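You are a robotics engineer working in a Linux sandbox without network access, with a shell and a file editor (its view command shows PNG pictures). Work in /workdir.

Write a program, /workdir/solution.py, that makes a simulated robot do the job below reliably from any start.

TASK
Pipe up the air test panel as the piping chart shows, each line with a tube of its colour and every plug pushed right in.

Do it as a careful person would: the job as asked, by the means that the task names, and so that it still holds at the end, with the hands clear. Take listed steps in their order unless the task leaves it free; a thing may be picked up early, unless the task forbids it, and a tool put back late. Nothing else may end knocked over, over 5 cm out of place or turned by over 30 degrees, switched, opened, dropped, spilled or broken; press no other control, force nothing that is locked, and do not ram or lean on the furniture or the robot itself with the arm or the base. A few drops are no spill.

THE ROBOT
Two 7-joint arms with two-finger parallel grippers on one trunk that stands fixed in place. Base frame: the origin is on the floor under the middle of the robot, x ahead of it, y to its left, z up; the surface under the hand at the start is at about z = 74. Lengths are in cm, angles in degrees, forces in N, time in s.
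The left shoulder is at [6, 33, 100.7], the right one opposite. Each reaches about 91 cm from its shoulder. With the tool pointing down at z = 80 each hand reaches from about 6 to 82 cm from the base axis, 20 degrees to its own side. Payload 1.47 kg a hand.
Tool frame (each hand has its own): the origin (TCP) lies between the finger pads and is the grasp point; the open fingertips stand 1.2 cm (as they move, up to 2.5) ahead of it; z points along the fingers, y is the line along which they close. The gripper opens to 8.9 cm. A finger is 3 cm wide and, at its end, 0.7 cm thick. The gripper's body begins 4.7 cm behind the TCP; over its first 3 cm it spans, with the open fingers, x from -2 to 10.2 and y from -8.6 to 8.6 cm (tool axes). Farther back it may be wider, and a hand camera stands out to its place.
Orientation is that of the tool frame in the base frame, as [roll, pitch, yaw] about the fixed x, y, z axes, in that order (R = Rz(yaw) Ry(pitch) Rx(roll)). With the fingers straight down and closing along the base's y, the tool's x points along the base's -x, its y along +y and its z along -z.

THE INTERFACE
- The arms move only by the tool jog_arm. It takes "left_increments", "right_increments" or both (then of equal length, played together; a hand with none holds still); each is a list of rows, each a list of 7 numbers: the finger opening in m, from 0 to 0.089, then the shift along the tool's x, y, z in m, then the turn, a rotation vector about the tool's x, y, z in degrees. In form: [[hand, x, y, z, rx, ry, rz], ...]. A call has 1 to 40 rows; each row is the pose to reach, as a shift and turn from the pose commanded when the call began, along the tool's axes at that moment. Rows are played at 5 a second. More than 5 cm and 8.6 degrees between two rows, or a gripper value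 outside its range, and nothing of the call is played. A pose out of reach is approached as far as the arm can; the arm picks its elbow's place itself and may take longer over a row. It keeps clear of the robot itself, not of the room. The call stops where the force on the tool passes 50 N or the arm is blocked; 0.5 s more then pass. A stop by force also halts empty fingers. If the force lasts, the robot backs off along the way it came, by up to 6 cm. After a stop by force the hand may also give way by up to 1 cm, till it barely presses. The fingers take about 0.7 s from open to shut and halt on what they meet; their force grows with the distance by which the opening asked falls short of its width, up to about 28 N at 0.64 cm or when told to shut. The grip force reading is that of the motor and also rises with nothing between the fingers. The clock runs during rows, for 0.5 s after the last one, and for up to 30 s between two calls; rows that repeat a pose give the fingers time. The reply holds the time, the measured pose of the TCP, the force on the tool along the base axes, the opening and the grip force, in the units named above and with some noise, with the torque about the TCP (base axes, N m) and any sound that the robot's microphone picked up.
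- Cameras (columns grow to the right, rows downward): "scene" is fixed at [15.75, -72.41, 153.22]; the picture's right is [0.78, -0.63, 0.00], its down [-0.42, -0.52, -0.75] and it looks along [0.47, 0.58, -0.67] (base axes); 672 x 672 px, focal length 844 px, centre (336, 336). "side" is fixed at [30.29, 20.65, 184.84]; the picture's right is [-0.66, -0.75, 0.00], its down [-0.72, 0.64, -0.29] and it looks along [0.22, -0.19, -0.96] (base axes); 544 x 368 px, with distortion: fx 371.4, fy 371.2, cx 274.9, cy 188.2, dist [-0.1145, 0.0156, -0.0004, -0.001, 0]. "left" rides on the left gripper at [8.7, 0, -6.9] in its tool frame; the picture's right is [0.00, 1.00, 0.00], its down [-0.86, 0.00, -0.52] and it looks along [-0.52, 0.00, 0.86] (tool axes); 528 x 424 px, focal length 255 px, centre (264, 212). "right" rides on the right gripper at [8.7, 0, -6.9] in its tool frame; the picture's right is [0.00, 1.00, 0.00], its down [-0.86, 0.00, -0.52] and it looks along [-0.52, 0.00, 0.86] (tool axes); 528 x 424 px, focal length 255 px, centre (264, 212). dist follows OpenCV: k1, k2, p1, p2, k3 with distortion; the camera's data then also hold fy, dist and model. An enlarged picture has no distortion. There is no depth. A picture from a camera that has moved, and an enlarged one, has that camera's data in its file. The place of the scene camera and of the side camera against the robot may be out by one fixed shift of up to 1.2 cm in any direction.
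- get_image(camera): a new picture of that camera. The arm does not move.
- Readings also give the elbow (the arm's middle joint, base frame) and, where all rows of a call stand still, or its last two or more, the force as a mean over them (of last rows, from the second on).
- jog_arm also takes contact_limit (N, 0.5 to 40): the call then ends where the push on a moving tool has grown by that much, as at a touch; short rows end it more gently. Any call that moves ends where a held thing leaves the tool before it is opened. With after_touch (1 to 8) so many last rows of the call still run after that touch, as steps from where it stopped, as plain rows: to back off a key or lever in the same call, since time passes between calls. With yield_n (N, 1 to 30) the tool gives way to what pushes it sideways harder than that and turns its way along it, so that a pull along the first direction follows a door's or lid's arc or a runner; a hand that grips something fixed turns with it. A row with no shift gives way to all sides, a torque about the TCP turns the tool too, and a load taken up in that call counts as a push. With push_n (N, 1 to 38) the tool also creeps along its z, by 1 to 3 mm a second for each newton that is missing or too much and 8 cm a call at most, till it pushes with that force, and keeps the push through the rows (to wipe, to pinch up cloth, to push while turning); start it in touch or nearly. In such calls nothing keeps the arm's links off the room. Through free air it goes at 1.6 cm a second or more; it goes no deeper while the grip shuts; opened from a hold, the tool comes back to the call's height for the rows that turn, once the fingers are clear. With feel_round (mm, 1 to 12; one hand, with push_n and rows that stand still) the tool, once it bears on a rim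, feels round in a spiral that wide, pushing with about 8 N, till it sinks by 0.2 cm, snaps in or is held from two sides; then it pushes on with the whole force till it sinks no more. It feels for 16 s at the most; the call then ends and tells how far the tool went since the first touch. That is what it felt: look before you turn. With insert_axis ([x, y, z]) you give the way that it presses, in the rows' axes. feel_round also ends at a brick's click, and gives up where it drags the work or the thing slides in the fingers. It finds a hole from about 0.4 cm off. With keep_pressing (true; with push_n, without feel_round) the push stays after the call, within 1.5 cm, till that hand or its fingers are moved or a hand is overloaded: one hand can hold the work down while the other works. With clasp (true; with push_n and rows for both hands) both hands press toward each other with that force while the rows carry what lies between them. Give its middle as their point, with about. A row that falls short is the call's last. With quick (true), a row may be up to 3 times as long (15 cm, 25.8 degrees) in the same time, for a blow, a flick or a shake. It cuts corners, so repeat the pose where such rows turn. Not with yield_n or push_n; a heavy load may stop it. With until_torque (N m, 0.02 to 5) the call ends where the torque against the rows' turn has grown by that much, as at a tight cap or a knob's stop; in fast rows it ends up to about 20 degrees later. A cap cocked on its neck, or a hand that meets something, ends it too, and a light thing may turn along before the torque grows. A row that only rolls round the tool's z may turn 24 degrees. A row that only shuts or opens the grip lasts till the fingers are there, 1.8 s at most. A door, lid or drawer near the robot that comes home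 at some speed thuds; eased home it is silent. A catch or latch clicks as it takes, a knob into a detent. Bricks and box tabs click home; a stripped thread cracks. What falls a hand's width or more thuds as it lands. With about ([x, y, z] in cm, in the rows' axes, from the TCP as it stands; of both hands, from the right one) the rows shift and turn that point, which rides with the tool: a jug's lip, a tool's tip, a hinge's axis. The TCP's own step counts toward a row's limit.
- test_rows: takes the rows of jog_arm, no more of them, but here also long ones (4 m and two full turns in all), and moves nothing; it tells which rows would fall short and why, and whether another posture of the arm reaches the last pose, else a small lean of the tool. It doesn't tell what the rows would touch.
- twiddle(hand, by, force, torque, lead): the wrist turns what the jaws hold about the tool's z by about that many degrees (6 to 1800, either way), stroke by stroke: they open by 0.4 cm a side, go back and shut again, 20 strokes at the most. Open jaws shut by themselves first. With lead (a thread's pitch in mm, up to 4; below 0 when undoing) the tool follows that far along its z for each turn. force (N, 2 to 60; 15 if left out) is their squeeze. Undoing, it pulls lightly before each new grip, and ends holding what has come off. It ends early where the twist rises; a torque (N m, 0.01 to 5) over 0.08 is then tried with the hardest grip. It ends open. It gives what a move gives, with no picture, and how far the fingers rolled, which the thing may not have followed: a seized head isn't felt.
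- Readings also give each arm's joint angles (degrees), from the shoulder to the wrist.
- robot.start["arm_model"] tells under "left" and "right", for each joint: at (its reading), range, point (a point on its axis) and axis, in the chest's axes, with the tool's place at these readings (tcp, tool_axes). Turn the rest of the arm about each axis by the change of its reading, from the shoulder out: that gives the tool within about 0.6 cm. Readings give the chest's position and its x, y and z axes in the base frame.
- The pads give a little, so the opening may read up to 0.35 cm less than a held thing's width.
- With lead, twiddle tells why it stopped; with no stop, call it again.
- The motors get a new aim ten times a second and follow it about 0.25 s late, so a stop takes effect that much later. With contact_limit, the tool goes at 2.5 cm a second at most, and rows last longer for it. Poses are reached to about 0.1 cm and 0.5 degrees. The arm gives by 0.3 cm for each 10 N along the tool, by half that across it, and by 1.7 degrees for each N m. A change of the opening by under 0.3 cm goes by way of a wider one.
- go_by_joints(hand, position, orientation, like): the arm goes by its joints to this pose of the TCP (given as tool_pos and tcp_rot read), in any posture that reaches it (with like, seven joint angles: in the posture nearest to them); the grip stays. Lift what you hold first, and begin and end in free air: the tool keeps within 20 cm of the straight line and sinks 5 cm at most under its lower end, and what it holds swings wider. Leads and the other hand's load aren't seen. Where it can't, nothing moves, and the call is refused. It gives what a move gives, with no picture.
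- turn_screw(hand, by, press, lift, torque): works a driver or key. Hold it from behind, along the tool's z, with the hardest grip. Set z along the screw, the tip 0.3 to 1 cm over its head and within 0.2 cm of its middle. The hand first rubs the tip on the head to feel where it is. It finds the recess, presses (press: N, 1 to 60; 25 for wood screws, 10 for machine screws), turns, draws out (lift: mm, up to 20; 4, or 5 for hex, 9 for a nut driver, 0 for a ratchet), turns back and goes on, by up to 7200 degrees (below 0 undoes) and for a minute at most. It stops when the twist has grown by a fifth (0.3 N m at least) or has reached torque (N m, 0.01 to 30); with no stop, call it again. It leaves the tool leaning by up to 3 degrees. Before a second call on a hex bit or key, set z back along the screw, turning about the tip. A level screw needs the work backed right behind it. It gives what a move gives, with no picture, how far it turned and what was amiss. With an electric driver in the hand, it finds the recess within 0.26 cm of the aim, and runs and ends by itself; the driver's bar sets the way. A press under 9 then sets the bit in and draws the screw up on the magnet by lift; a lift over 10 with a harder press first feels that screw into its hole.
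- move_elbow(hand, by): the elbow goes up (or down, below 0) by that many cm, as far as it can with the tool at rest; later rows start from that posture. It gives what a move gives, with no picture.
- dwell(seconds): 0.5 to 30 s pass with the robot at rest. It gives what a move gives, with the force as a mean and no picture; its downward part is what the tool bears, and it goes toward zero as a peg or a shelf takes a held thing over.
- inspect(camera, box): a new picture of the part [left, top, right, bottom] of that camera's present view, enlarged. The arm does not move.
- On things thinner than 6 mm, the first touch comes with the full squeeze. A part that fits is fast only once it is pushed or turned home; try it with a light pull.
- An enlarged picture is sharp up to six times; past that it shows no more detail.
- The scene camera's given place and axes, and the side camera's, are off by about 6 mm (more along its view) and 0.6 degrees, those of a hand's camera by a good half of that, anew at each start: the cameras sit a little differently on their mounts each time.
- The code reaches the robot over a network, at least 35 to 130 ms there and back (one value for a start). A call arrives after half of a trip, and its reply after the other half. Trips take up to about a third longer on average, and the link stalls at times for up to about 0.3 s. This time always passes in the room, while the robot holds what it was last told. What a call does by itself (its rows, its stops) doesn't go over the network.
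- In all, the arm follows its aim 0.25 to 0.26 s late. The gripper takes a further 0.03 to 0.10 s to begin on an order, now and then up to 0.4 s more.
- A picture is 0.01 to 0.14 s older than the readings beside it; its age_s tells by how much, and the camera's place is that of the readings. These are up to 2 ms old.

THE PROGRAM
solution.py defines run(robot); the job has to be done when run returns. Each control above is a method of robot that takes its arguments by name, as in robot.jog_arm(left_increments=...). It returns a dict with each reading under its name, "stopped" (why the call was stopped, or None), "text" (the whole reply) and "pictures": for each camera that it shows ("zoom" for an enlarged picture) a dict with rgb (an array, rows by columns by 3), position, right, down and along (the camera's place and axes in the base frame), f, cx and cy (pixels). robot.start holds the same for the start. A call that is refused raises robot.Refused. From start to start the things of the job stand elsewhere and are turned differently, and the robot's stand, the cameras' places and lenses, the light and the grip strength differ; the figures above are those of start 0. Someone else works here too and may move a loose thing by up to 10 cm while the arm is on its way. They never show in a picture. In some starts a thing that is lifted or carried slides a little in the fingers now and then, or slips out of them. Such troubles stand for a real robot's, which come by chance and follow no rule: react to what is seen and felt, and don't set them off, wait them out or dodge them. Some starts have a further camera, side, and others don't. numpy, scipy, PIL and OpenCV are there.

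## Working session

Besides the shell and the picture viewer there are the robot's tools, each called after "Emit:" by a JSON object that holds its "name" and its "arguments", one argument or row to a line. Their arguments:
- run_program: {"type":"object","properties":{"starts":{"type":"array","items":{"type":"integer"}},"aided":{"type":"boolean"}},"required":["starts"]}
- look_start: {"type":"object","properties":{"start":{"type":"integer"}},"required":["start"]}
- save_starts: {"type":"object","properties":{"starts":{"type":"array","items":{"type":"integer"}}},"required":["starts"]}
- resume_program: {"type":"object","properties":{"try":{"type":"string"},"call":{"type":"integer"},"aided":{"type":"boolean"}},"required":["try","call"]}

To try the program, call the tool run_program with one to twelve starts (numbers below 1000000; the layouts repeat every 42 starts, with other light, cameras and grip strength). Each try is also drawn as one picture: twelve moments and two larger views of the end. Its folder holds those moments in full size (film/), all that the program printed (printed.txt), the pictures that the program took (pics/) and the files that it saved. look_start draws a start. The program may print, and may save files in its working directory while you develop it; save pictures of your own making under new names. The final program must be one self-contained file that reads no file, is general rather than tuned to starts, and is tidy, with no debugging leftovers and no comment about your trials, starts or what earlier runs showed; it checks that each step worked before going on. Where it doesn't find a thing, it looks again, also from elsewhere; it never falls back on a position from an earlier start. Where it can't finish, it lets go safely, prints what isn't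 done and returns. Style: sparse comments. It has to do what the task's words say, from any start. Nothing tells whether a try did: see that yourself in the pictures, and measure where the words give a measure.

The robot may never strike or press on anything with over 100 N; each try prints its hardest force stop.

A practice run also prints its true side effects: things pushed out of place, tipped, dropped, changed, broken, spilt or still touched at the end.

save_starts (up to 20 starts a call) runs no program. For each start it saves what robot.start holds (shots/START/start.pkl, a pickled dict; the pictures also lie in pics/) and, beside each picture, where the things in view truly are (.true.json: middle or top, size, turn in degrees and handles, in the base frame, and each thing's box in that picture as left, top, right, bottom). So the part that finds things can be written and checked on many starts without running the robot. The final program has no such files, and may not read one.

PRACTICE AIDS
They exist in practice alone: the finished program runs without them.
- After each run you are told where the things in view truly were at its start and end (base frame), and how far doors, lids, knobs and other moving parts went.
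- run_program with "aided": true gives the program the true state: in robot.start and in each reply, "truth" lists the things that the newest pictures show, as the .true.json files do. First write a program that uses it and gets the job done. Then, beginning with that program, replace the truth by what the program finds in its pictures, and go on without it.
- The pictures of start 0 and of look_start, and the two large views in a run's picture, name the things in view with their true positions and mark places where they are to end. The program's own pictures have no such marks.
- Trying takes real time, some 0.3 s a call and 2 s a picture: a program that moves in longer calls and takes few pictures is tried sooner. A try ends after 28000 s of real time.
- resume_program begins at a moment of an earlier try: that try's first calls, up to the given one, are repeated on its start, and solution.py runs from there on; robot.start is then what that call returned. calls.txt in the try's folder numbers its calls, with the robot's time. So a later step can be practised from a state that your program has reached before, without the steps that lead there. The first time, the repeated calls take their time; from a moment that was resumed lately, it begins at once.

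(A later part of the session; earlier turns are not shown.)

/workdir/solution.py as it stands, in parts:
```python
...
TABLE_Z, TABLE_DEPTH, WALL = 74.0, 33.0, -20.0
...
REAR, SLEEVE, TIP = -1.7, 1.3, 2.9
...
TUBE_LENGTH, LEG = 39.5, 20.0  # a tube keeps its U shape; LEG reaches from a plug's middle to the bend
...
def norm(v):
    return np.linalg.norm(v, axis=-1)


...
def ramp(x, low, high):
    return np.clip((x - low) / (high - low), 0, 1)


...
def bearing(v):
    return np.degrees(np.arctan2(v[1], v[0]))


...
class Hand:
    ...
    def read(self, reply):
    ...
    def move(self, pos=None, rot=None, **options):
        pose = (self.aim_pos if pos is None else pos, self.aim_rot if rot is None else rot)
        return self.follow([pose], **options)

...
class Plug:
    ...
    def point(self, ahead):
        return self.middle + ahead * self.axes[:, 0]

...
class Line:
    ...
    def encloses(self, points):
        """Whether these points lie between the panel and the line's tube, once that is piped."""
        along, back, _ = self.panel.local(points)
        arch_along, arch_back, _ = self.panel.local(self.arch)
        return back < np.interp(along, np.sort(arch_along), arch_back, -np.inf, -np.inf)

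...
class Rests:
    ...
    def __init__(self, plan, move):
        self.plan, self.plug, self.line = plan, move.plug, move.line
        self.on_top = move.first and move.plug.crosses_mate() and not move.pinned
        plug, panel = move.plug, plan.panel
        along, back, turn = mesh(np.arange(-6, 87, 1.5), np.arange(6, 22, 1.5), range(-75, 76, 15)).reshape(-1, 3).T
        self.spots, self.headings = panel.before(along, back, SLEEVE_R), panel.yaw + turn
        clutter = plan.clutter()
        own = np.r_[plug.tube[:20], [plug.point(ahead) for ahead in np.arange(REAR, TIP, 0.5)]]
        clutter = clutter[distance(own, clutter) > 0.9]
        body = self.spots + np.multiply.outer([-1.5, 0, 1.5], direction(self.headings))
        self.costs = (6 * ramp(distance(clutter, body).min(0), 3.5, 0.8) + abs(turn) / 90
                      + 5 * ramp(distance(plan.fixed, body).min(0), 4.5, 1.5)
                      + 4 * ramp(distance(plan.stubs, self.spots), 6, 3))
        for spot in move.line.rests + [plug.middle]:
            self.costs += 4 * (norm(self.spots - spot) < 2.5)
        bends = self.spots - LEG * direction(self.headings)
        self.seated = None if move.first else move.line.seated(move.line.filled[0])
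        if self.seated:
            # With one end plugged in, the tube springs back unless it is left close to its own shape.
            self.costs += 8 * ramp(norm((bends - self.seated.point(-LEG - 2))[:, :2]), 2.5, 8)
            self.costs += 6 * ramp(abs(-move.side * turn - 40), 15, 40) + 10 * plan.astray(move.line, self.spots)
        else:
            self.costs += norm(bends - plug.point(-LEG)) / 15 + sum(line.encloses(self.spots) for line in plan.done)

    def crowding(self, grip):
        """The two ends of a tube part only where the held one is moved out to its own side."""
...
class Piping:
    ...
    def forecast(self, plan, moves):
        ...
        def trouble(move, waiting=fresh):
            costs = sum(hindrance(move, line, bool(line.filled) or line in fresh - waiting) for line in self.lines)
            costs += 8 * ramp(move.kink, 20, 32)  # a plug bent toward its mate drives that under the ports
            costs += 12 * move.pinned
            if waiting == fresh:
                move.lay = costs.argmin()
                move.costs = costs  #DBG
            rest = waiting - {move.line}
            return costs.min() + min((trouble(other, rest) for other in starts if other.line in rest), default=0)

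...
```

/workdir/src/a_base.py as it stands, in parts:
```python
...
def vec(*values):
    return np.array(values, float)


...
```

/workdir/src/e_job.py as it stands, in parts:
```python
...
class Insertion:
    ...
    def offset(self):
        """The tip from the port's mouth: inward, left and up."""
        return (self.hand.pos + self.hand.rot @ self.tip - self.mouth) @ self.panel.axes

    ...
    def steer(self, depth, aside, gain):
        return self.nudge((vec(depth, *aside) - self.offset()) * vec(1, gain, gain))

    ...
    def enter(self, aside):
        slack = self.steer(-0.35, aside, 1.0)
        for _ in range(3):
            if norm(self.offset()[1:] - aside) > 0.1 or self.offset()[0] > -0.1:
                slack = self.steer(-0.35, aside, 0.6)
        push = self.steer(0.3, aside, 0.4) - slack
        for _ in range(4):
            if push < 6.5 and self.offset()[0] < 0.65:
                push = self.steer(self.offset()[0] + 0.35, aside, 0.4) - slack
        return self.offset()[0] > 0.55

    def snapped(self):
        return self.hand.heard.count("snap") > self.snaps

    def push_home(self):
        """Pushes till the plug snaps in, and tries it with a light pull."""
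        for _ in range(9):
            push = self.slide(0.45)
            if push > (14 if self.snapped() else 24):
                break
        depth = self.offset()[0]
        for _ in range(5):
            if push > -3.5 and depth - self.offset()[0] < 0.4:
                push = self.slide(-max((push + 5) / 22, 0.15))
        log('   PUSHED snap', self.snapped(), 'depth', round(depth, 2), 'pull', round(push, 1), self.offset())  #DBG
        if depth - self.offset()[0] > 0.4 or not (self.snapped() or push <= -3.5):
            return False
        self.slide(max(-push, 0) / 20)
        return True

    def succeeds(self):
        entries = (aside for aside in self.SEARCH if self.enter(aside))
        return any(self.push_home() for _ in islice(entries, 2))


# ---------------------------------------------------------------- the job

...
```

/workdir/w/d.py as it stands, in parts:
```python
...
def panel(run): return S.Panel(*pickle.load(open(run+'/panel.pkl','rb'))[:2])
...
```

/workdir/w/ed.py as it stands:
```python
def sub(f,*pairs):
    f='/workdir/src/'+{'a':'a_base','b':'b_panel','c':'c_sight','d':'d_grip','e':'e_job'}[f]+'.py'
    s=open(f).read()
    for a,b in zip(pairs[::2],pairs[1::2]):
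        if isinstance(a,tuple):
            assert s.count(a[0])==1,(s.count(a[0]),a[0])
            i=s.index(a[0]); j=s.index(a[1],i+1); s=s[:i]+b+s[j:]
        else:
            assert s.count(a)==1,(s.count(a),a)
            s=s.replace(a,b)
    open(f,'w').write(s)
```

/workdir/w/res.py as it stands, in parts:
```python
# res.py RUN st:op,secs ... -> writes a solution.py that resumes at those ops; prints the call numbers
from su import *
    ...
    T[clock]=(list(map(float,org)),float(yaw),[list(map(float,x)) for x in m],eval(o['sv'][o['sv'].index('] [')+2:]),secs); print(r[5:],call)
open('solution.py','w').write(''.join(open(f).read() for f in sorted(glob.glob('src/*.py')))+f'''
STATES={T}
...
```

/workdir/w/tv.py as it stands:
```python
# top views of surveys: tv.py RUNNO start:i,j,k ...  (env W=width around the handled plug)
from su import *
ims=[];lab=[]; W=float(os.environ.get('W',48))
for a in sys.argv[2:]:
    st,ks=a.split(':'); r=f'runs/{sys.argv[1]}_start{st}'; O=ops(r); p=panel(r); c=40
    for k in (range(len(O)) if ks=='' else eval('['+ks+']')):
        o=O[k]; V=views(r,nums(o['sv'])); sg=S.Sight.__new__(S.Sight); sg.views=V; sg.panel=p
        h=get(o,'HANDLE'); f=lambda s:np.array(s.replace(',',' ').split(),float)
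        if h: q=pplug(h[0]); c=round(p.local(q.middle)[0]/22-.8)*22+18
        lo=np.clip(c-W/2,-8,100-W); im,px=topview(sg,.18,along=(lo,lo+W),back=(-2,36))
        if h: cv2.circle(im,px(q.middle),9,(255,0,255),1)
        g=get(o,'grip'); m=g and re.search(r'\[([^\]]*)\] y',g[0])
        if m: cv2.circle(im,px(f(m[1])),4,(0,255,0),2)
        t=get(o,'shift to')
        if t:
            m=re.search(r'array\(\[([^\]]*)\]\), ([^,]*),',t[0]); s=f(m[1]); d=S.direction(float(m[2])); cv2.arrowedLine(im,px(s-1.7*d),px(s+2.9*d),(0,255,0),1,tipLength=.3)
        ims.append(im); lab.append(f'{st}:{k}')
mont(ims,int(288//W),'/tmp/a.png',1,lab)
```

```bash
cd /workdir && ./py - <<'EOF'
from ed import *
sub('e',('''        push = self.steer(0.3, aside, 0.4) - slack
''','''    def snapped(self)'''),'''        depth = self.offset()[0]
        for _ in range(5):
            push = self.steer(max(depth + 0.35, 0.3), aside, 0.4) - slack
            advance, depth = self.offset()[0] - depth, self.offset()[0]
            if depth > 0.65 or push > (12 if advance > 0.15 else 6.5):
                break
        return depth > (0.3 if advance > 0.12 else 0.55)

    def enter_near(self, aside):
        """Tries this spot, and then the one to which the port's rim pushes the plug."""
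        if self.enter(aside):
            return True
        lean = self.hand.force @ self.panel.axes[:, 1]
        return abs(lean) > 1.5 and self.enter(aside + vec(0.2 * np.sign(lean), 0))

''','if self.enter(aside))','if self.enter_near(aside))')
EOF
./mk; W=48 ./py w/tv.py 034 2589:4,5,6,10,13,17,18,19,20,21,22,23 2477:10,13,16,17,18,19; ./py w/sh.py 034 | grep -v 'splay -.*move'
```

```text
034 2477:10 a3.1 gap 0.3 1.9 splay 29 | move -3.3 -7.2 turn -17 | after 0.2 2.0 splay 28
034 2477:13 a3.1 gap 0.1 1.8 splay 29 | move -1.6 -7.3 turn 49 | after 0.2 2.0 splay 29
034 2477:17 a-10.5 gap -0.3 1.9 splay 30 | move 8.5 -8.2 turn -7 | after 0.4 1.9 splay 27
034 2477:19 a3.1 gap 0.3 2.1 splay 28 | move 11.1 -7.1 turn 3 | after 0.1 -9.2 splay -18
034 2516:3 a-9.1 gap 0.2 2.6 splay 28 | move -15.3 -8.9 turn -49 | after 0.5 -7.4 splay -14
034 2589:5 a-11.9 gap 0.1 2.2 splay 28 | move -14.1 -8.5 turn -56 | after 2.6 -67.1 splay -0
034 2589:6 a-13.3 gap -0.0 1.9 splay 21 | move -16.7 -7.7 turn -42 | after 0.1 -2.2 splay -25
034 2589:10 a-10.5 gap -0.0 2.3 splay 29 | move -0.3 -12.1 turn -36 | after 0.7 -13.4 splay -31
034 2589:12 a3.1 gap 0.2 1.9 splay 29 | move 10.8 -7.0 turn 4 | after -0.4 -11.9 splay -31
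034 2589:20 a3.1 gap 0.0 2.5 splay 31 | move -3.9 3.7 turn -3 |
034 2654:15 a-9.1 gap 0.1 2.2 splay 28 | move -1.4 -7.6 turn -19 | after 0.2 2.2 splay 29
034 2654:16 a3.1 gap 0.1 2.3 splay 28 | move 2.6 -7.7 turn -4 | after -0.5 -7.2 splay -10
034 2743:14 a-10.5 gap -0.1 2.3 splay 28 | move -4.7 -8.9 turn -27 | after 0.0 2.6 splay 29
```

View /tmp/a.png

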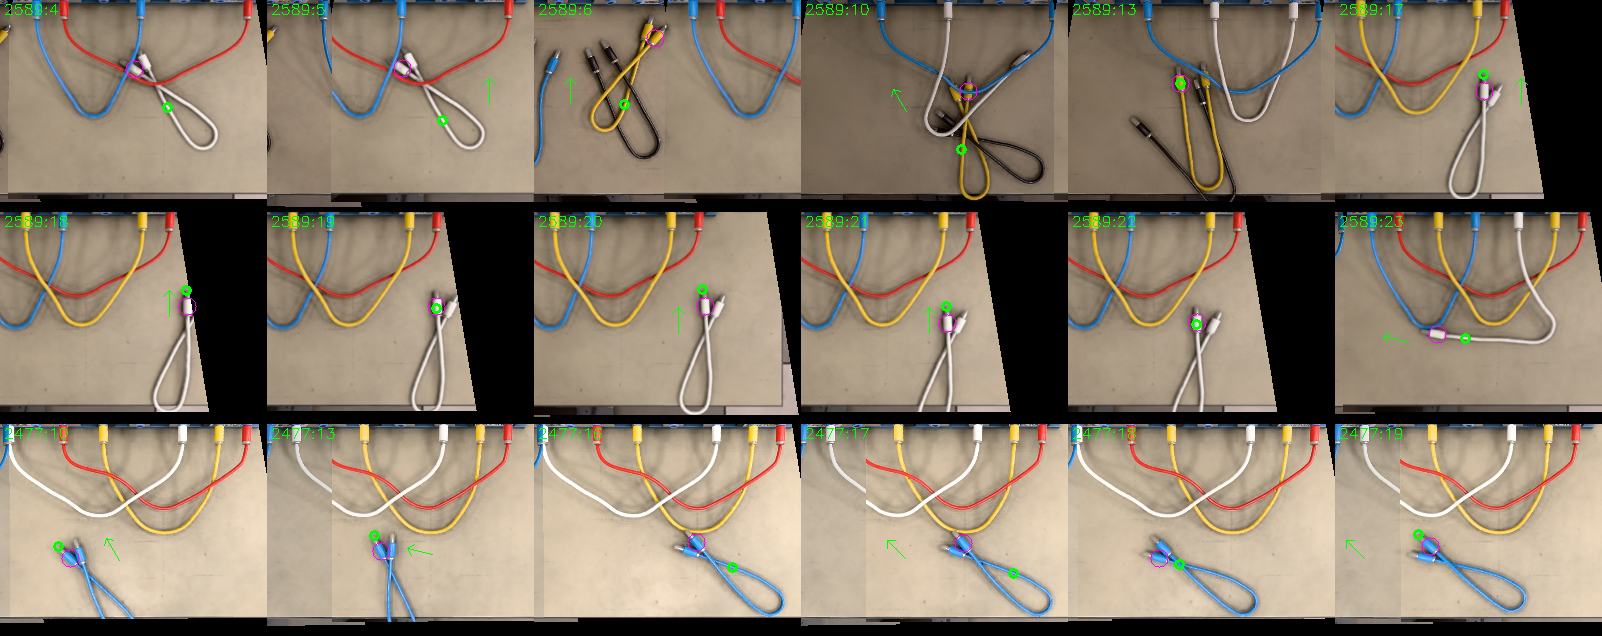

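```bash
cd /workdir && ./py - <<'EOF'
from ed import *
sub('e','costs += 12 * move.pinned','costs += 20 * move.pinned')
sub('d','''            self.costs += norm(bends - plug.point(-LEG)) / 15 + sum(line.encloses(self.spots) for line in plan.done)
''','''            self.costs += norm(bends - plug.point(-LEG)) / 15 + sum(line.encloses(self.spots) for line in plan.done)
            self.costs += 3 * ramp(abs(along - 40), 39, 46)
''')
EOF
cat > fin <<'EOF'
#!/bin/bash
cd /workdir; python3 - <<'PY'
import glob,re
t=''.join(open(f).read() for f in sorted(glob.glob('src/*.py')))
t=''.join(l for l in t.splitlines(True) if not l.rstrip().endswith('#DBG'))
t=re.sub(r'\n+(# -{20,})',r'\n\n\n\1',t)
t=re.sub(r'\n{4,}','\n\n\n',t)
open('solution.py','w').write(t.rstrip()+'\n')
PY
python3 -m py_compile solution.py
EOF
chmod +x fin && ./fin && wc solution.py && awk 'length>120{print FILENAME":"FNR": "$0}' solution.py; python3 -m pyflakes solution.py 2>&1 | head; python3 - <<'EOF'
import ast,re,builtins,collections
src=open('/workdir/solution.py').read(); T=ast.parse(src)
load=collections.Counter(); store=set()
for n in ast.walk(T):
    if isinstance(n,ast.Name): (load.update([n.id]) if isinstance(n.ctx,ast.Load) else store.add(n.id))
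    elif isinstance(n,ast.Attribute): (load.update(['.'+n.attr]) if isinstance(n.ctx,ast.Load) else store.add('.'+n.attr))
    elif isinstance(n,(ast.FunctionDef,ast.ClassDef)): store.add(n.name)
    elif isinstance(n,ast.arg): store.add(n.arg)
    elif isinstance(n,ast.alias): store.add(n.asname or n.name)
    elif isinstance(n,ast.ExceptHandler) and n.name: store.add(n.name)
print('unused',[s for s in store if not load[s] and not load['.'+s]])
print('undefined',[s for s in load if s[0]!='.' and s not in store and not hasattr(builtins,s)])
for f in ast.walk(T):
    if isinstance(f,ast.FunctionDef):
        L={n.id for n in ast.walk(f) if isinstance(n,ast.Name) and isinstance(n.ctx,ast.Load)}
        S={n.id for n in ast.walk(f) if isinstance(n,ast.Name) and isinstance(n.ctx,ast.Store)}|{a.arg for a in f.args.args}
        if S-L-{'_','self'}: print(f.name,S-L-{'_','self'})
print([l.strip() for l in src.splitlines() if '#' in l and '----' not in l])
EOF
```

```text
 1650  9816 81647 solution.py
solution.py:920:         rises = [own[2] - other[2] for own, other in islice(zip(*halves), 6, 22) if own is not None and other is not None]
solution.py:937:         skyline = np.select([along < WALL + 2, back < -14, back < -3.2, back < -0.7, back < 0.3], [99, 40, 11.8, 7.4, 6], -1)
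solution.py:1030:             places.append(("tube", REAR - 0.7 * k - 0.4, np.mean(tube[k - 1:k + 3], 0), bearing(tube[k - 1] - tube[k + 2])))
python3.13: No module named pyflakes
unused ['_', '__init__', 'run']
undefined []
["# The piping chart, and the ports by their distance to the right of the regulator's.", '# A plug along its axis, from the middle of its coloured sleeve: collar, sleeve, metal stem.', "TUBE_LENGTH, LEG = 39.5, 20.0  # a tube keeps its U shape; LEG reaches from a plug's middle to the bend", "CLEAR_BOX = np.array([120, 0, 408, 232])  # the part of a hand camera's view that the fingers leave free", 'self.wall = self.shoulder[1] + 16 if side == "left" else np.inf  # taken to be near till it is located', "# Unlike a shadow, black plastic has none of the table's tint.", '# Ways to lay a hanging tube down, as (along, back, turn) from its first port toward its second:', '# the held plug high up, the held plug low down, and the free plug as it comes to lie.', '# Corners of the fingers, their linkage and the camera, in the tool frame.', '# With one end plugged in, the tube springs back unless it is left close to its own shape.', 'if guard and norm(push) > 0.9:  # a tube that leans on a finger would ride up with it', 'costs += 8 * ramp(move.kink, 20, 32)  # a plug bent toward its mate drives that under the ports', '# What is hard at both ends of a tube seldom gets easier by waiting.', '# A plug that is seen again at the end of its tube can still be drawn out by that.', '# Each shift makes an awkward direct grip more welcome, and each direct try a shift.']
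```

```bash
cd /workdir && awk 'length>120{print FILENAME": "FNR": "$0}' src/*.py | grep -v DBG; cat fin; wc solution.py; ls
```

```text
src/d_grip.py: 110:         rises = [own[2] - other[2] for own, other in islice(zip(*halves), 6, 22) if own is not None and other is not None]
src/d_grip.py: 127:         skyline = np.select([along < WALL + 2, back < -14, back < -3.2, back < -0.7, back < 0.3], [99, 40, 11.8, 7.4, 6], -1)
src/d_grip.py: 224:             places.append(("tube", REAR - 0.7 * k - 0.4, np.mean(tube[k - 1:k + 3], 0), bearing(tube[k - 1] - tube[k + 2])))
#!/bin/bash
cd /workdir; python3 - <<'PY'
import glob,re
t=''.join(open(f).read() for f in sorted(glob.glob('src/*.py')))
t=''.join(l for l in t.splitlines(True) if not l.rstrip().endswith('#DBG'))
t=re.sub(r'\n+(# -{20,})',r'\n\n\n\1',t)
t=re.sub(r'\n{4,}','\n\n\n',t)
open('solution.py','w').write(t.rstrip()+'\n')
PY
python3 -m py_compile solution.py
 1650  9816 81647 solution.py
__pycache__
exp
fin
mk
old
pics
py
runs
shots
solution.py
src
start0
w
```

```bash
cd /workdir && sed -n 104,132p src/d_grip.py; sed -n 220,228p src/d_grip.py
```

```text
            point = vec(*near[:, :2].mean(0), np.median(near[:, 2]))
        return point

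    def leg(self, plug):
        """Points along the plug's half of its tube. Under its seated mate, that is the lower half."""
        halves = [[self.onto_tube(plug.colour, point) for point in tube[:32]] for tube in (plug.tube, plug.tube[::-1])]
        rises = [own[2] - other[2] for own, other in islice(zip(*halves), 6, 22) if own is not None and other is not None]
        beneath = plug.mate and plug.mate.port and norm(plug.middle + 4 * UP - plug.mate.middle) < 3.5
        return halves[bool(beneath and rises and np.mean(rises) > 0.5)]

    def burden(self, plug, colour):
        """About how many tubes of another colour lie over the plug's; those near the plug count for more."""
        points = np.linspace(plug.tube[:-1], plug.tube[1:], 3, endpoint=False)
        weights = 1 + 3 * ramp(np.arange(points.shape[1]), 16, 6)
        return (colour != plug.colour) * ramp(self.sight.share(colour, points), 0.4, 0.8).mean(0) @ weights

    def astray(self, line, points):
        """Whether a tube would have to pass round one that is piped beside its own ports to get here."""
        return sum(other.encloses(points) for other in self.done if other.right < line.left or other.left > line.right)

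    def allows(self, hand, pos, rot):
        """Whether the hand can be here, clear of the panel, of the wall and of what is plugged in."""
        along, back, height = self.panel.local(pos + self.HULL @ rot.T)
        skyline = np.select([along < WALL + 2, back < -14, back < -3.2, back < -0.7, back < 0.3], [99, 40, 11.8, 7.4, 6], -1)
        x, y, z = ((self.stubs - pos) @ rot).T
        give = 1.2 * np.maximum(self.panel.local(self.stubs)[1] - 3, 0) - 0.6
        width = np.interp(z, (-4.2, -1.5, FINGER_REACH), (6.6, 3.6, 2.3))
        pressed = (abs(x) < 2) & (abs(y) < width - give) & (z < FINGER_REACH + SLEEVE_R)
        return hand.reaches(pos, rot) and (height > skyline).all() and not pressed.any()
              if plug.likeness >= 0.5]
    tube = plan.leg(plug)
    for k in range(2, len(tube) - 2, 2):
        if all(point is not None for point in tube[k - 2:k + 3]):
            places.append(("tube", REAR - 0.7 * k - 0.4, np.mean(tube[k - 1:k + 3], 0), bearing(tube[k - 1] - tube[k + 2])))
    for (part, ahead, point, heading), hand, turn in product(places, hands, (0, 180)):
        for tilt in (0.0,) if part == "tube" else (0.0, TILT, 28.0):
            off_sleeve = (part == "stem" and not turn) * 0.012 * tilt * direction(heading)
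            grip = Grip(plan, hand, part, ahead, point + off_sleeve, wrap(heading + turn), tilt)
```

```bash
cd /workdir && ./py - <<'EOF'
from ed import *
sub('d',
'''        rises = [own[2] - other[2] for own, other in islice(zip(*halves), 6, 22) if own is not None and other is not None]
''',
'''        pairs = islice(zip(*halves), 6, 22)
        rises = [own[2] - other[2] for own, other in pairs if own is not None and other is not None]
''',
'''        skyline = np.select([along < WALL + 2, back < -14, back < -3.2, back < -0.7, back < 0.3], [99, 40, 11.8, 7.4, 6], -1)
''',
'''        zones = [along < WALL + 2, back < -14, back < -3.2, back < -0.7, back < 0.3]
        skyline = np.select(zones, [99, 40, 11.8, 7.4, 6], -1)
''',
'''            places.append(("tube", REAR - 0.7 * k - 0.4, np.mean(tube[k - 1:k + 3], 0), bearing(tube[k - 1] - tube[k + 2])))
''',
'''            heading = bearing(tube[k - 1] - tube[k + 2])
            places.append(("tube", REAR - 0.7 * k - 0.4, np.mean(tube[k - 1:k + 3], 0), heading))
''')
EOF
./fin; awk 'length>120' solution.py | wc -l; sed -n 1,420p solution.py
```

```text
0
"""Pipes up the air test panel. Lengths are in cm, angles in degrees, forces in N."""
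from collections import Counter
from contextlib import suppress
from functools import lru_cache
from itertools import islice, product

import cv2
import numpy as np
from scipy.ndimage import gaussian_filter
from scipy.optimize import least_squares
from scipy.spatial import cKDTree
from scipy.spatial.transform import Rotation

# The piping chart, and the ports by their distance to the right of the regulator's.
CHART = (
    ("black", "REGULATOR OUT", "VALVE IN"),
    ("white", "PRESS UP", "VALVE A"),
    ("blue", "PRESS DOWN", "VALVE B"),
    ("white", "VALVE C", "GATE OPEN"),
    ("blue", "VALVE D", "GATE SHUT"),
    ("red", "VALVE E", "EJECTOR AIR"),
    ("yellow", "CUP", "EJECTOR VAC"),
)
PORTS = {
    "REGULATOR OUT": 0.0, "PRESS DOWN": 9.0, "PRESS UP": 20.0, "VALVE IN": 28.5, "VALVE A": 32.9,
    "VALVE B": 37.3, "VALVE C": 41.7, "VALVE D": 46.1, "VALVE E": 50.5, "CUP": 57.0,
    "GATE SHUT": 63.0, "GATE OPEN": 70.0, "EJECTOR VAC": 76.0, "EJECTOR AIR": 80.5,
}
COLOURS = ("black", "white", "blue", "red", "yellow")
MATERIALS = COLOURS + ("metal",)
TABLE_Z, TABLE_DEPTH, WALL = 74.0, 33.0, -20.0
PORT_HEIGHT, ARCH_HEIGHT, CARRY_HEIGHT, HANG_HEIGHT = 4.8, 4.2, 8.0, 38.0

# A plug along its axis, from the middle of its coloured sleeve: collar, sleeve, metal stem.
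REAR, SLEEVE, TIP = -1.7, 1.3, 2.9
COLLAR_R, SLEEVE_R, STEM_R, TUBE_R = 0.62, 0.7, 0.4, 0.3
RADII = {"sleeve": SLEEVE_R, "stem": STEM_R, "tube": TUBE_R}
TUBE_LENGTH, LEG = 39.5, 20.0  # a tube keeps its U shape; LEG reaches from a plug's middle to the bend

FINGER_REACH, FINGER_HALF_WIDTH, FINGER_THICK, WIDE_OPEN = 2.5, 1.5, 0.7, 8.9
CAMERA_PLACE = np.array([8.7, 0.0, -6.9])
CAMERA_AXES = np.array([[0, 1, 0], [-0.856, 0, -0.517], [-0.517, 0, 0.856]]).T
CLEAR_BOX = np.array([120, 0, 408, 232])  # the part of a hand camera's view that the fingers leave free
TILT, MOST_YAW = 15.0, 125.0
UP = np.array([0.0, 0.0, 1.0])


class Stuck(Exception):
    """The job cannot go on."""


# ---------------------------------------------------------------- geometry

def vec(*values):
    return np.array(values, float)


def norm(v):
    return np.linalg.norm(v, axis=-1)


def unit(v):
    return v / (norm(v)[..., None] + 1e-12)


def ramp(x, low, high):
    return np.clip((x - low) / (high - low), 0, 1)


def wrap(angle):
    return (angle + 180) % 360 - 180


def mesh(*ranges):
    return np.stack(np.meshgrid(*ranges, indexing="ij"), -1).astype(float)


def disc(radius):
    return cv2.getStructuringElement(cv2.MORPH_ELLIPSE, (2 * int(radius) + 1,) * 2)


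def direction(yaw, pitch=0.0):
    yaw, pitch = np.broadcast_arrays(np.radians(yaw), np.radians(pitch))
    return np.stack([np.cos(yaw) * np.cos(pitch), np.sin(yaw) * np.cos(pitch), np.sin(pitch)], -1)


def bearing(v):
    return np.degrees(np.arctan2(v[1], v[0]))


def distance(cloud, points):
    """How far each point is from the nearest one of a cloud, seen from above."""
    return np.minimum(cKDTree(cloud[:, :2]).query(points[..., :2], distance_upper_bound=8)[0], 8)


def euler(order, angles):
    return Rotation.from_euler(order, angles, degrees=True).as_matrix()


def turn_of(matrix):
    return Rotation.from_matrix(matrix).as_rotvec(degrees=True)


def turned(rotvec):
    return Rotation.from_rotvec(rotvec, degrees=True).as_matrix()


def heading_axes(yaw, pitch=0.0):
    """Columns: ahead, left and up of something that points this way."""
    return euler("yz", [-pitch, yaw])


def attitude(yaw=0.0, tilt=TILT, roll=0.0):
    """Fingers down and leaning ahead by tilt; at roll 0 the camera is on the leading side."""
    return heading_axes(yaw, tilt) @ np.diag([1.0, -1, -1]) @ euler("z", roll)


def climb(score, start, moves):
    """The nearest peak of score, reached by ever finer combinations of these moves."""
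    moves = mesh(*[(0, -1, 1)] * len(moves)).reshape(-1, len(moves)) @ moves
    for scale in (1, 0.4, 0.16):
        for _ in range(8):
            best = score(start + scale * moves).argmax()
            start = start + scale * moves[best]
            if best == 0:
                break
    return start


def sample(image, pixels, outside=0.0):
    pixels = np.asarray(pixels, np.float32) - 0.5
    shape = pixels.shape[:-1]
    flat = pixels.reshape(-1, 2)
    grid = np.resize(flat, (-(-len(flat) // 256), 256, 2))
    out = cv2.remap(image, grid[..., 0], grid[..., 1], cv2.INTER_LINEAR,
                    borderMode=cv2.BORDER_CONSTANT, borderValue=(outside,) * 4)
    return out.reshape(-1, *image.shape[2:])[:len(flat)].reshape(shape + image.shape[2:])


class View:
    """A picture with its camera; mount is the camera's offset from where it is said to be."""

    def __init__(self, picture, mount=np.zeros(6)):
        self.rgb = picture["rgb"]
        self.f = picture["f"]
        self.centre = vec(picture["cx"], picture["cy"])
        self.said = (np.array(picture["position"], float),
                     np.array([picture[k] for k in ("right", "down", "along")], float).T)
        self.remount(mount)

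    def remount(self, mount):
        place, axes = self.said
        self.place = place + axes @ mount[:3]
        self.axes = axes @ turned(mount[3:])

    def depth(self, points):
        return (points - self.place) @ self.axes[:, 2]

    def project(self, points):
        local = (np.asarray(points) - self.place) @ self.axes
        return self.centre + self.f * local[..., :2] / np.maximum(local[..., 2:], 0.1)

    def shows(self, points, margin=0):
        pixels = self.project(points)
        return ((pixels > margin) & (pixels < vec(*self.rgb.shape[1::-1]) - margin)).all(-1)

    def on_level(self, pixels, z):
        """Where the rays through these pixels meet a level plane."""
        rays = (pixels - self.centre) / self.f @ self.axes[:, :2].T + self.axes[:, 2]
        return self.place + rays * (z - self.place[2]) / np.minimum(rays[..., 2:], -0.01)


# ---------------------------------------------------------------- arms

class Hand:
    def __init__(self, robot, side):
        self.robot, self.side = robot, side
        self.sign = 1 if side == "left" else -1
        self.shoulder = vec(6, 33 * self.sign, 100.7)
        self.mount = np.zeros(6)
        self.wall = self.shoulder[1] + 16 if side == "left" else np.inf  # taken to be near till it is located
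        self.heard = ""
        self.read(robot.start)
        self.rebase()
        self.opening = min(self.gap, WIDE_OPEN)

    def read(self, reply):
        side = self.side
        self.pos = vec(*reply[side + "_tool_pos"])
        self.rot = euler("xyz", reply[side + "_tcp_rot"])
        self.gap = reply[side + "_finger_gap"]
        self.force = vec(*reply.get(side + "_mean force", reply[side + "_contact_force"]))
        self.elbow = vec(*reply[side + "_elbow"])
        self.stopped = reply["stopped"]
        self.heard += str(reply.get("heard") or "")

    def rebase(self):
        self.aim_pos, self.aim_rot = self.pos.copy(), self.rot.copy()

    def path_through(self, poses, step):
        path, (pos, rot) = [], (self.aim_pos, self.aim_rot)
        for to_pos, to_rot in poses:
            turn = turn_of(to_rot @ rot.T)
            count = int(max(norm(to_pos - pos) / step, norm(turn) / 7.5)) + 1
            path += [(pos + (to_pos - pos) * k / count, turned(turn * k / count) @ rot)
                     for k in range(1, count + 1)]
            pos, rot = to_pos, to_rot
        return path

    def follow(self, poses, opening=None, step=3.0, hold=0, free=True, **options):
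        """Jogs through (position, rotation) poses; False if the arm was stopped on the way."""
        if opening is not None:
            self.opening = min(opening, WIDE_OPEN)
        poses = poses + poses[-1:] * hold
        while poses:
            path = self.path_through(poses, step)
            count = self.safe_rows(path[:40])
            part, poses = path[:count], path[count:]
            rows = [[self.opening / 100, *((p - self.aim_pos) @ self.aim_rot / 100),
                     *turn_of(self.aim_rot.T @ r)] for p, r in part]
            options[self.side + "_increments"] = np.array(rows).tolist()
            self.read(self.robot.jog_arm(**options))
            self.aim_pos, self.aim_rot = part[-1]
            short = (norm(self.pos - self.aim_pos) > 0.5
                     or norm(turn_of(self.rot.T @ self.aim_rot)) > 1.5)
            if self.stopped or (free and short):
                self.rebase()
            if self.stopped:
                return False
        return True

    def safe_rows(self, path):
        """Raises an elbow that leans toward the wall, and tells how far to go before checking it again."""
        ways = vec(*(norm((self.wrist(*pose) - self.wrist(self.pos, self.rot)) * vec(1, 1, 0.5)) for pose in path))
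        for _ in range(3):
            before = self.elbow[1]
            if ways.max() > 4.5 and before > max(self.wall - 15, self.shoulder[1] + 5):
                with suppress(self.robot.Refused):
                    self.read(self.robot.move_elbow(hand=self.side, by=5))
            if self.elbow[1] > before - 0.5:
                break
        beyond = ways > max((self.wall - self.elbow[1] - 8) / 0.7, 4)
        return max(beyond.argmax(), 1) if beyond.any() else len(path)

    def move(self, pos=None, rot=None, **options):
        pose = (self.aim_pos if pos is None else pos, self.aim_rot if rot is None else rot)
        return self.follow([pose], **options)

    def pinch(self, opening):
        """Closes in small steps, so that nothing is wedged under a finger with a jerk."""
        gaps = np.linspace(self.opening, opening, int((self.opening - opening) / 0.35) + 1)[1:]
        rows = [[float(gap) / 100, 0, 0, 0, 0, 0, 0] for gap in (*gaps, opening)]
        self.opening = opening
        self.read(self.robot.jog_arm(**{self.side + "_increments": rows}))
        if self.stopped:
            self.rebase()

    def wrist(self, pos, rot):
        return pos - 24.7 * rot[:, 2] - self.shoulder

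    def stretch(self, pos, rot):
        """The share of the arm's reach that this pose takes."""
        return norm(self.wrist(pos, rot)) / 69.5

    def reaches(self, pos, rot):
        """Not too far, and not so near that the elbow would fold out to the wall on the left."""
        wrist = self.wrist(pos, rot)
        return self.stretch(pos, rot) < 1 and wrist[0] > 11 and norm(wrist[:2]) > 21 + 8 * ramp(-wrist[1], 0, 20)

    def within_reach(self, pos, rot):
        """This pose, drawn level toward the shoulder if the arm is too short for it."""
        while self.stretch(pos, rot) > 0.995:
            pos = pos - 0.5 * unit(self.wrist(pos, rot) * vec(1, 1, 0))
        return pos, rot

    def travel(self, pos, rot):
        """An empty hand's long move through free air, ending with the elbow upright."""
        swing = bearing(self.wrist(pos, rot))
        like = [-self.sign * swing, 10, 0, 125, 0, 35, self.sign * wrap(bearing(rot[:, 0]) - swing)]
        try:
            self.read(self.robot.go_by_joints(
                hand=self.side, position=pos.tolist(), like=[float(a) for a in like],
                orientation=Rotation.from_matrix(rot).as_euler("xyz", degrees=True).tolist()))
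            self.rebase()
        except self.robot.Refused:
            self.move(pos, rot)
        if self.stopped and norm(self.pos - pos) > 3:
            raise Stuck(f"the {self.side} arm was held up on its way")

    def camera_pose(self, place, rot):
        """The tool pose that puts the camera at this place."""
        return place - rot @ CAMERA_PLACE, rot

    def picture(self, box=None):
        if box is None:
            reply = self.robot.get_image(camera=self.side)
        else:
            reply = self.robot.inspect(camera=self.side, box=[int(round(b)) for b in box])
        self.heard += str(reply.get("heard") or "")
        view = View(next(iter(reply["pictures"].values())), self.mount)
        return view

    def look_at(self, point, zoom):
        local = ((point - self.pos) @ self.rot - CAMERA_PLACE) @ CAMERA_AXES - self.mount[:3]
        half = vec(264, 212)
        middle = np.clip(half + 255 * local[:2] / local[2], half / zoom, 2 * half - half / zoom)
        return self.picture([*(middle - half / zoom), *(middle + half / zoom)])


# ---------------------------------------------------------------- the panel

class Panel:
    """The row of ports: the first one's mouth, and the way in."""

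    def __init__(self, origin, yaw=0.0):
        self.origin, self.yaw = np.array(origin, float), yaw
        self.axes = heading_axes(yaw)
        self.inward = self.axes[:, 0]
        self.table = self.origin[2] - PORT_HEIGHT

    def port(self, name):
        return self.origin - PORTS[name] * self.axes[:, 1]

    def local(self, points):
        x, y, z = np.moveaxis((points - self.origin) @ self.axes, -1, 0)
        return -y, -x, z + PORT_HEIGHT

    def before(self, along, back, height):
        """A point by its distance along the row, in front of it, and over the table."""
        return self.origin + np.stack(np.broadcast_arrays(-back, -along, height - PORT_HEIGHT), -1) @ self.axes.T

    def on_table(self, points):
        along, back, _ = self.local(points)
        return (along > -19) & (along < 100) & (back > -0.4) & (back < TABLE_DEPTH)


def upright_circle(count):
    angles = np.arange(count) * 2 * np.pi / count
    return np.stack([0 * angles, np.cos(angles), np.sin(angles)], -1)


def blueness(view):
    rgb = view.rgb.astype(np.float32)
    return np.maximum(rgb[..., 2] - 0.5 * (rgb[..., 0] + rgb[..., 1]), 0)


def ring_likeness(view, blue, points):
    circle = upright_circle(10)
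    ring, hole, around = (sample(blue, view.project(points[..., None, :] + r * circle))
                          for r in (0.6, 0.15, 1.25))
    return np.sort(ring, -1)[..., :7].mean(-1) - 0.4 * hole.mean(-1) - 0.8 * around.mean(-1)


def find_row(views):
    """The panel whose ports best explain the blue rings in these views, or None."""
    cell = 0.25
    xs, ys = np.arange(45, 90, cell), np.arange(-75, 70, cell)
    grid = np.stack(np.meshgrid(xs, ys, [TABLE_Z + PORT_HEIGHT], indexing="ij"), -1)[:, :, 0]
    rings = np.max([ring_likeness(view, blueness(view), grid) for view in views], 0)
    rings = cv2.dilate(np.clip(rings, 0, 40).astype(np.float32), np.ones((5, 3), np.uint8))
    rings = cv2.GaussianBlur(rings, (0, 0), 1)
    best, found = 0, None
    for yaw in np.arange(-12, 12.1, 0.5):
        shifts = np.outer(list(PORTS.values()), heading_axes(yaw)[:2, 1]) / cell
        each = np.array([cv2.warpAffine(rings, np.float32([[1, 0, dy], [0, 1, dx]]), rings.shape[::-1])
                         for dx, dy in shifts])
        total = np.sqrt(each).sum(0)
        i, j = np.unravel_index(total.argmax(), total.shape)
        if total[i, j] > best and (each[:, i, j] > 4).sum() >= 10:
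            best, found = total[i, j], Panel(grid[i, j], yaw)
    return found


def measure_ring(view, guess, search=1.2):
    """The pixel of the middle of the port's hole near guess, or None."""
    if not view.shows(guess, 20):
        return None
    steps = np.arange(-search, search + 0.01, 0.08)
    tried = guess + np.stack(np.meshgrid([0], steps, steps), -1).reshape(-1, 3)
    likeness = ring_likeness(view, blueness(view), tried)
    if likeness.max() < 10:
        return None
    middle = tried[likeness.argmax()]
    light = view.rgb.astype(np.float32) @ np.float32([0.2, 0.5, 0.3])
    circle, radii = upright_circle(32), np.arange(0.2, 0.665, 0.01)
    terms = np.c_[np.ones(32), circle[:, 1:], circle[:, 1] ** 2 - 0.5, circle[:, 1] * circle[:, 2]]
    for _ in range(3):
        spokes = sample(light, view.project(middle + circle[:, None] * radii[:, None]))
        level = (np.median(spokes[:, :8]) + np.median(spokes[:, -14:].max(1))) / 2
        cross = (spokes > level).argmax(1)
        good = np.flatnonzero(cross)
        if len(good) < 26:
            return None
        after, before = spokes[good, cross[good]], spokes[good, cross[good] - 1]
        edge = radii[cross[good]] - 0.01 * (after - level) / (after - before)
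        fit = np.linalg.lstsq(terms[good], edge, rcond=None)[0]
        middle = middle + vec(0, fit[1], fit[2])
    if np.std(terms[good] @ fit - edge) > 0.022 or not 0.39 < fit[0] < 0.5:
        return None
    return view.project(middle)


def adjust(panel, hands, sightings):
    """Fits the panel's place and both cameras' mounts to (hand, view, ports, pixels) sightings."""
    start = np.r_[np.zeros(12), panel.origin[:2], TABLE_Z + PORT_HEIGHT, panel.yaw]
    spread = np.r_[[0.3] * 12, 3, 3, 0.05, 3]

    def misses(x):
        trial, out = Panel(x[12:15], x[15]), []
        for hand, view, names, pixels in sightings:
            view.remount(x[:12].reshape(2, 6)[hands.index(hand)])
            ports = np.array([trial.port(name) for name in names])
            out.append((view.project(ports) - pixels) * view.depth(ports)[:, None] / view.f)
        return np.concatenate(out).ravel()

    x = least_squares(lambda x: np.r_[misses(x) / 0.025, (x - start) / spread], start, loss="soft_l1").x
    for hand, mount in zip(hands, x[:12].reshape(2, 6)):
        hand.mount = mount
    return Panel(x[12:15], x[15]), np.median(np.abs(misses(x)))
```

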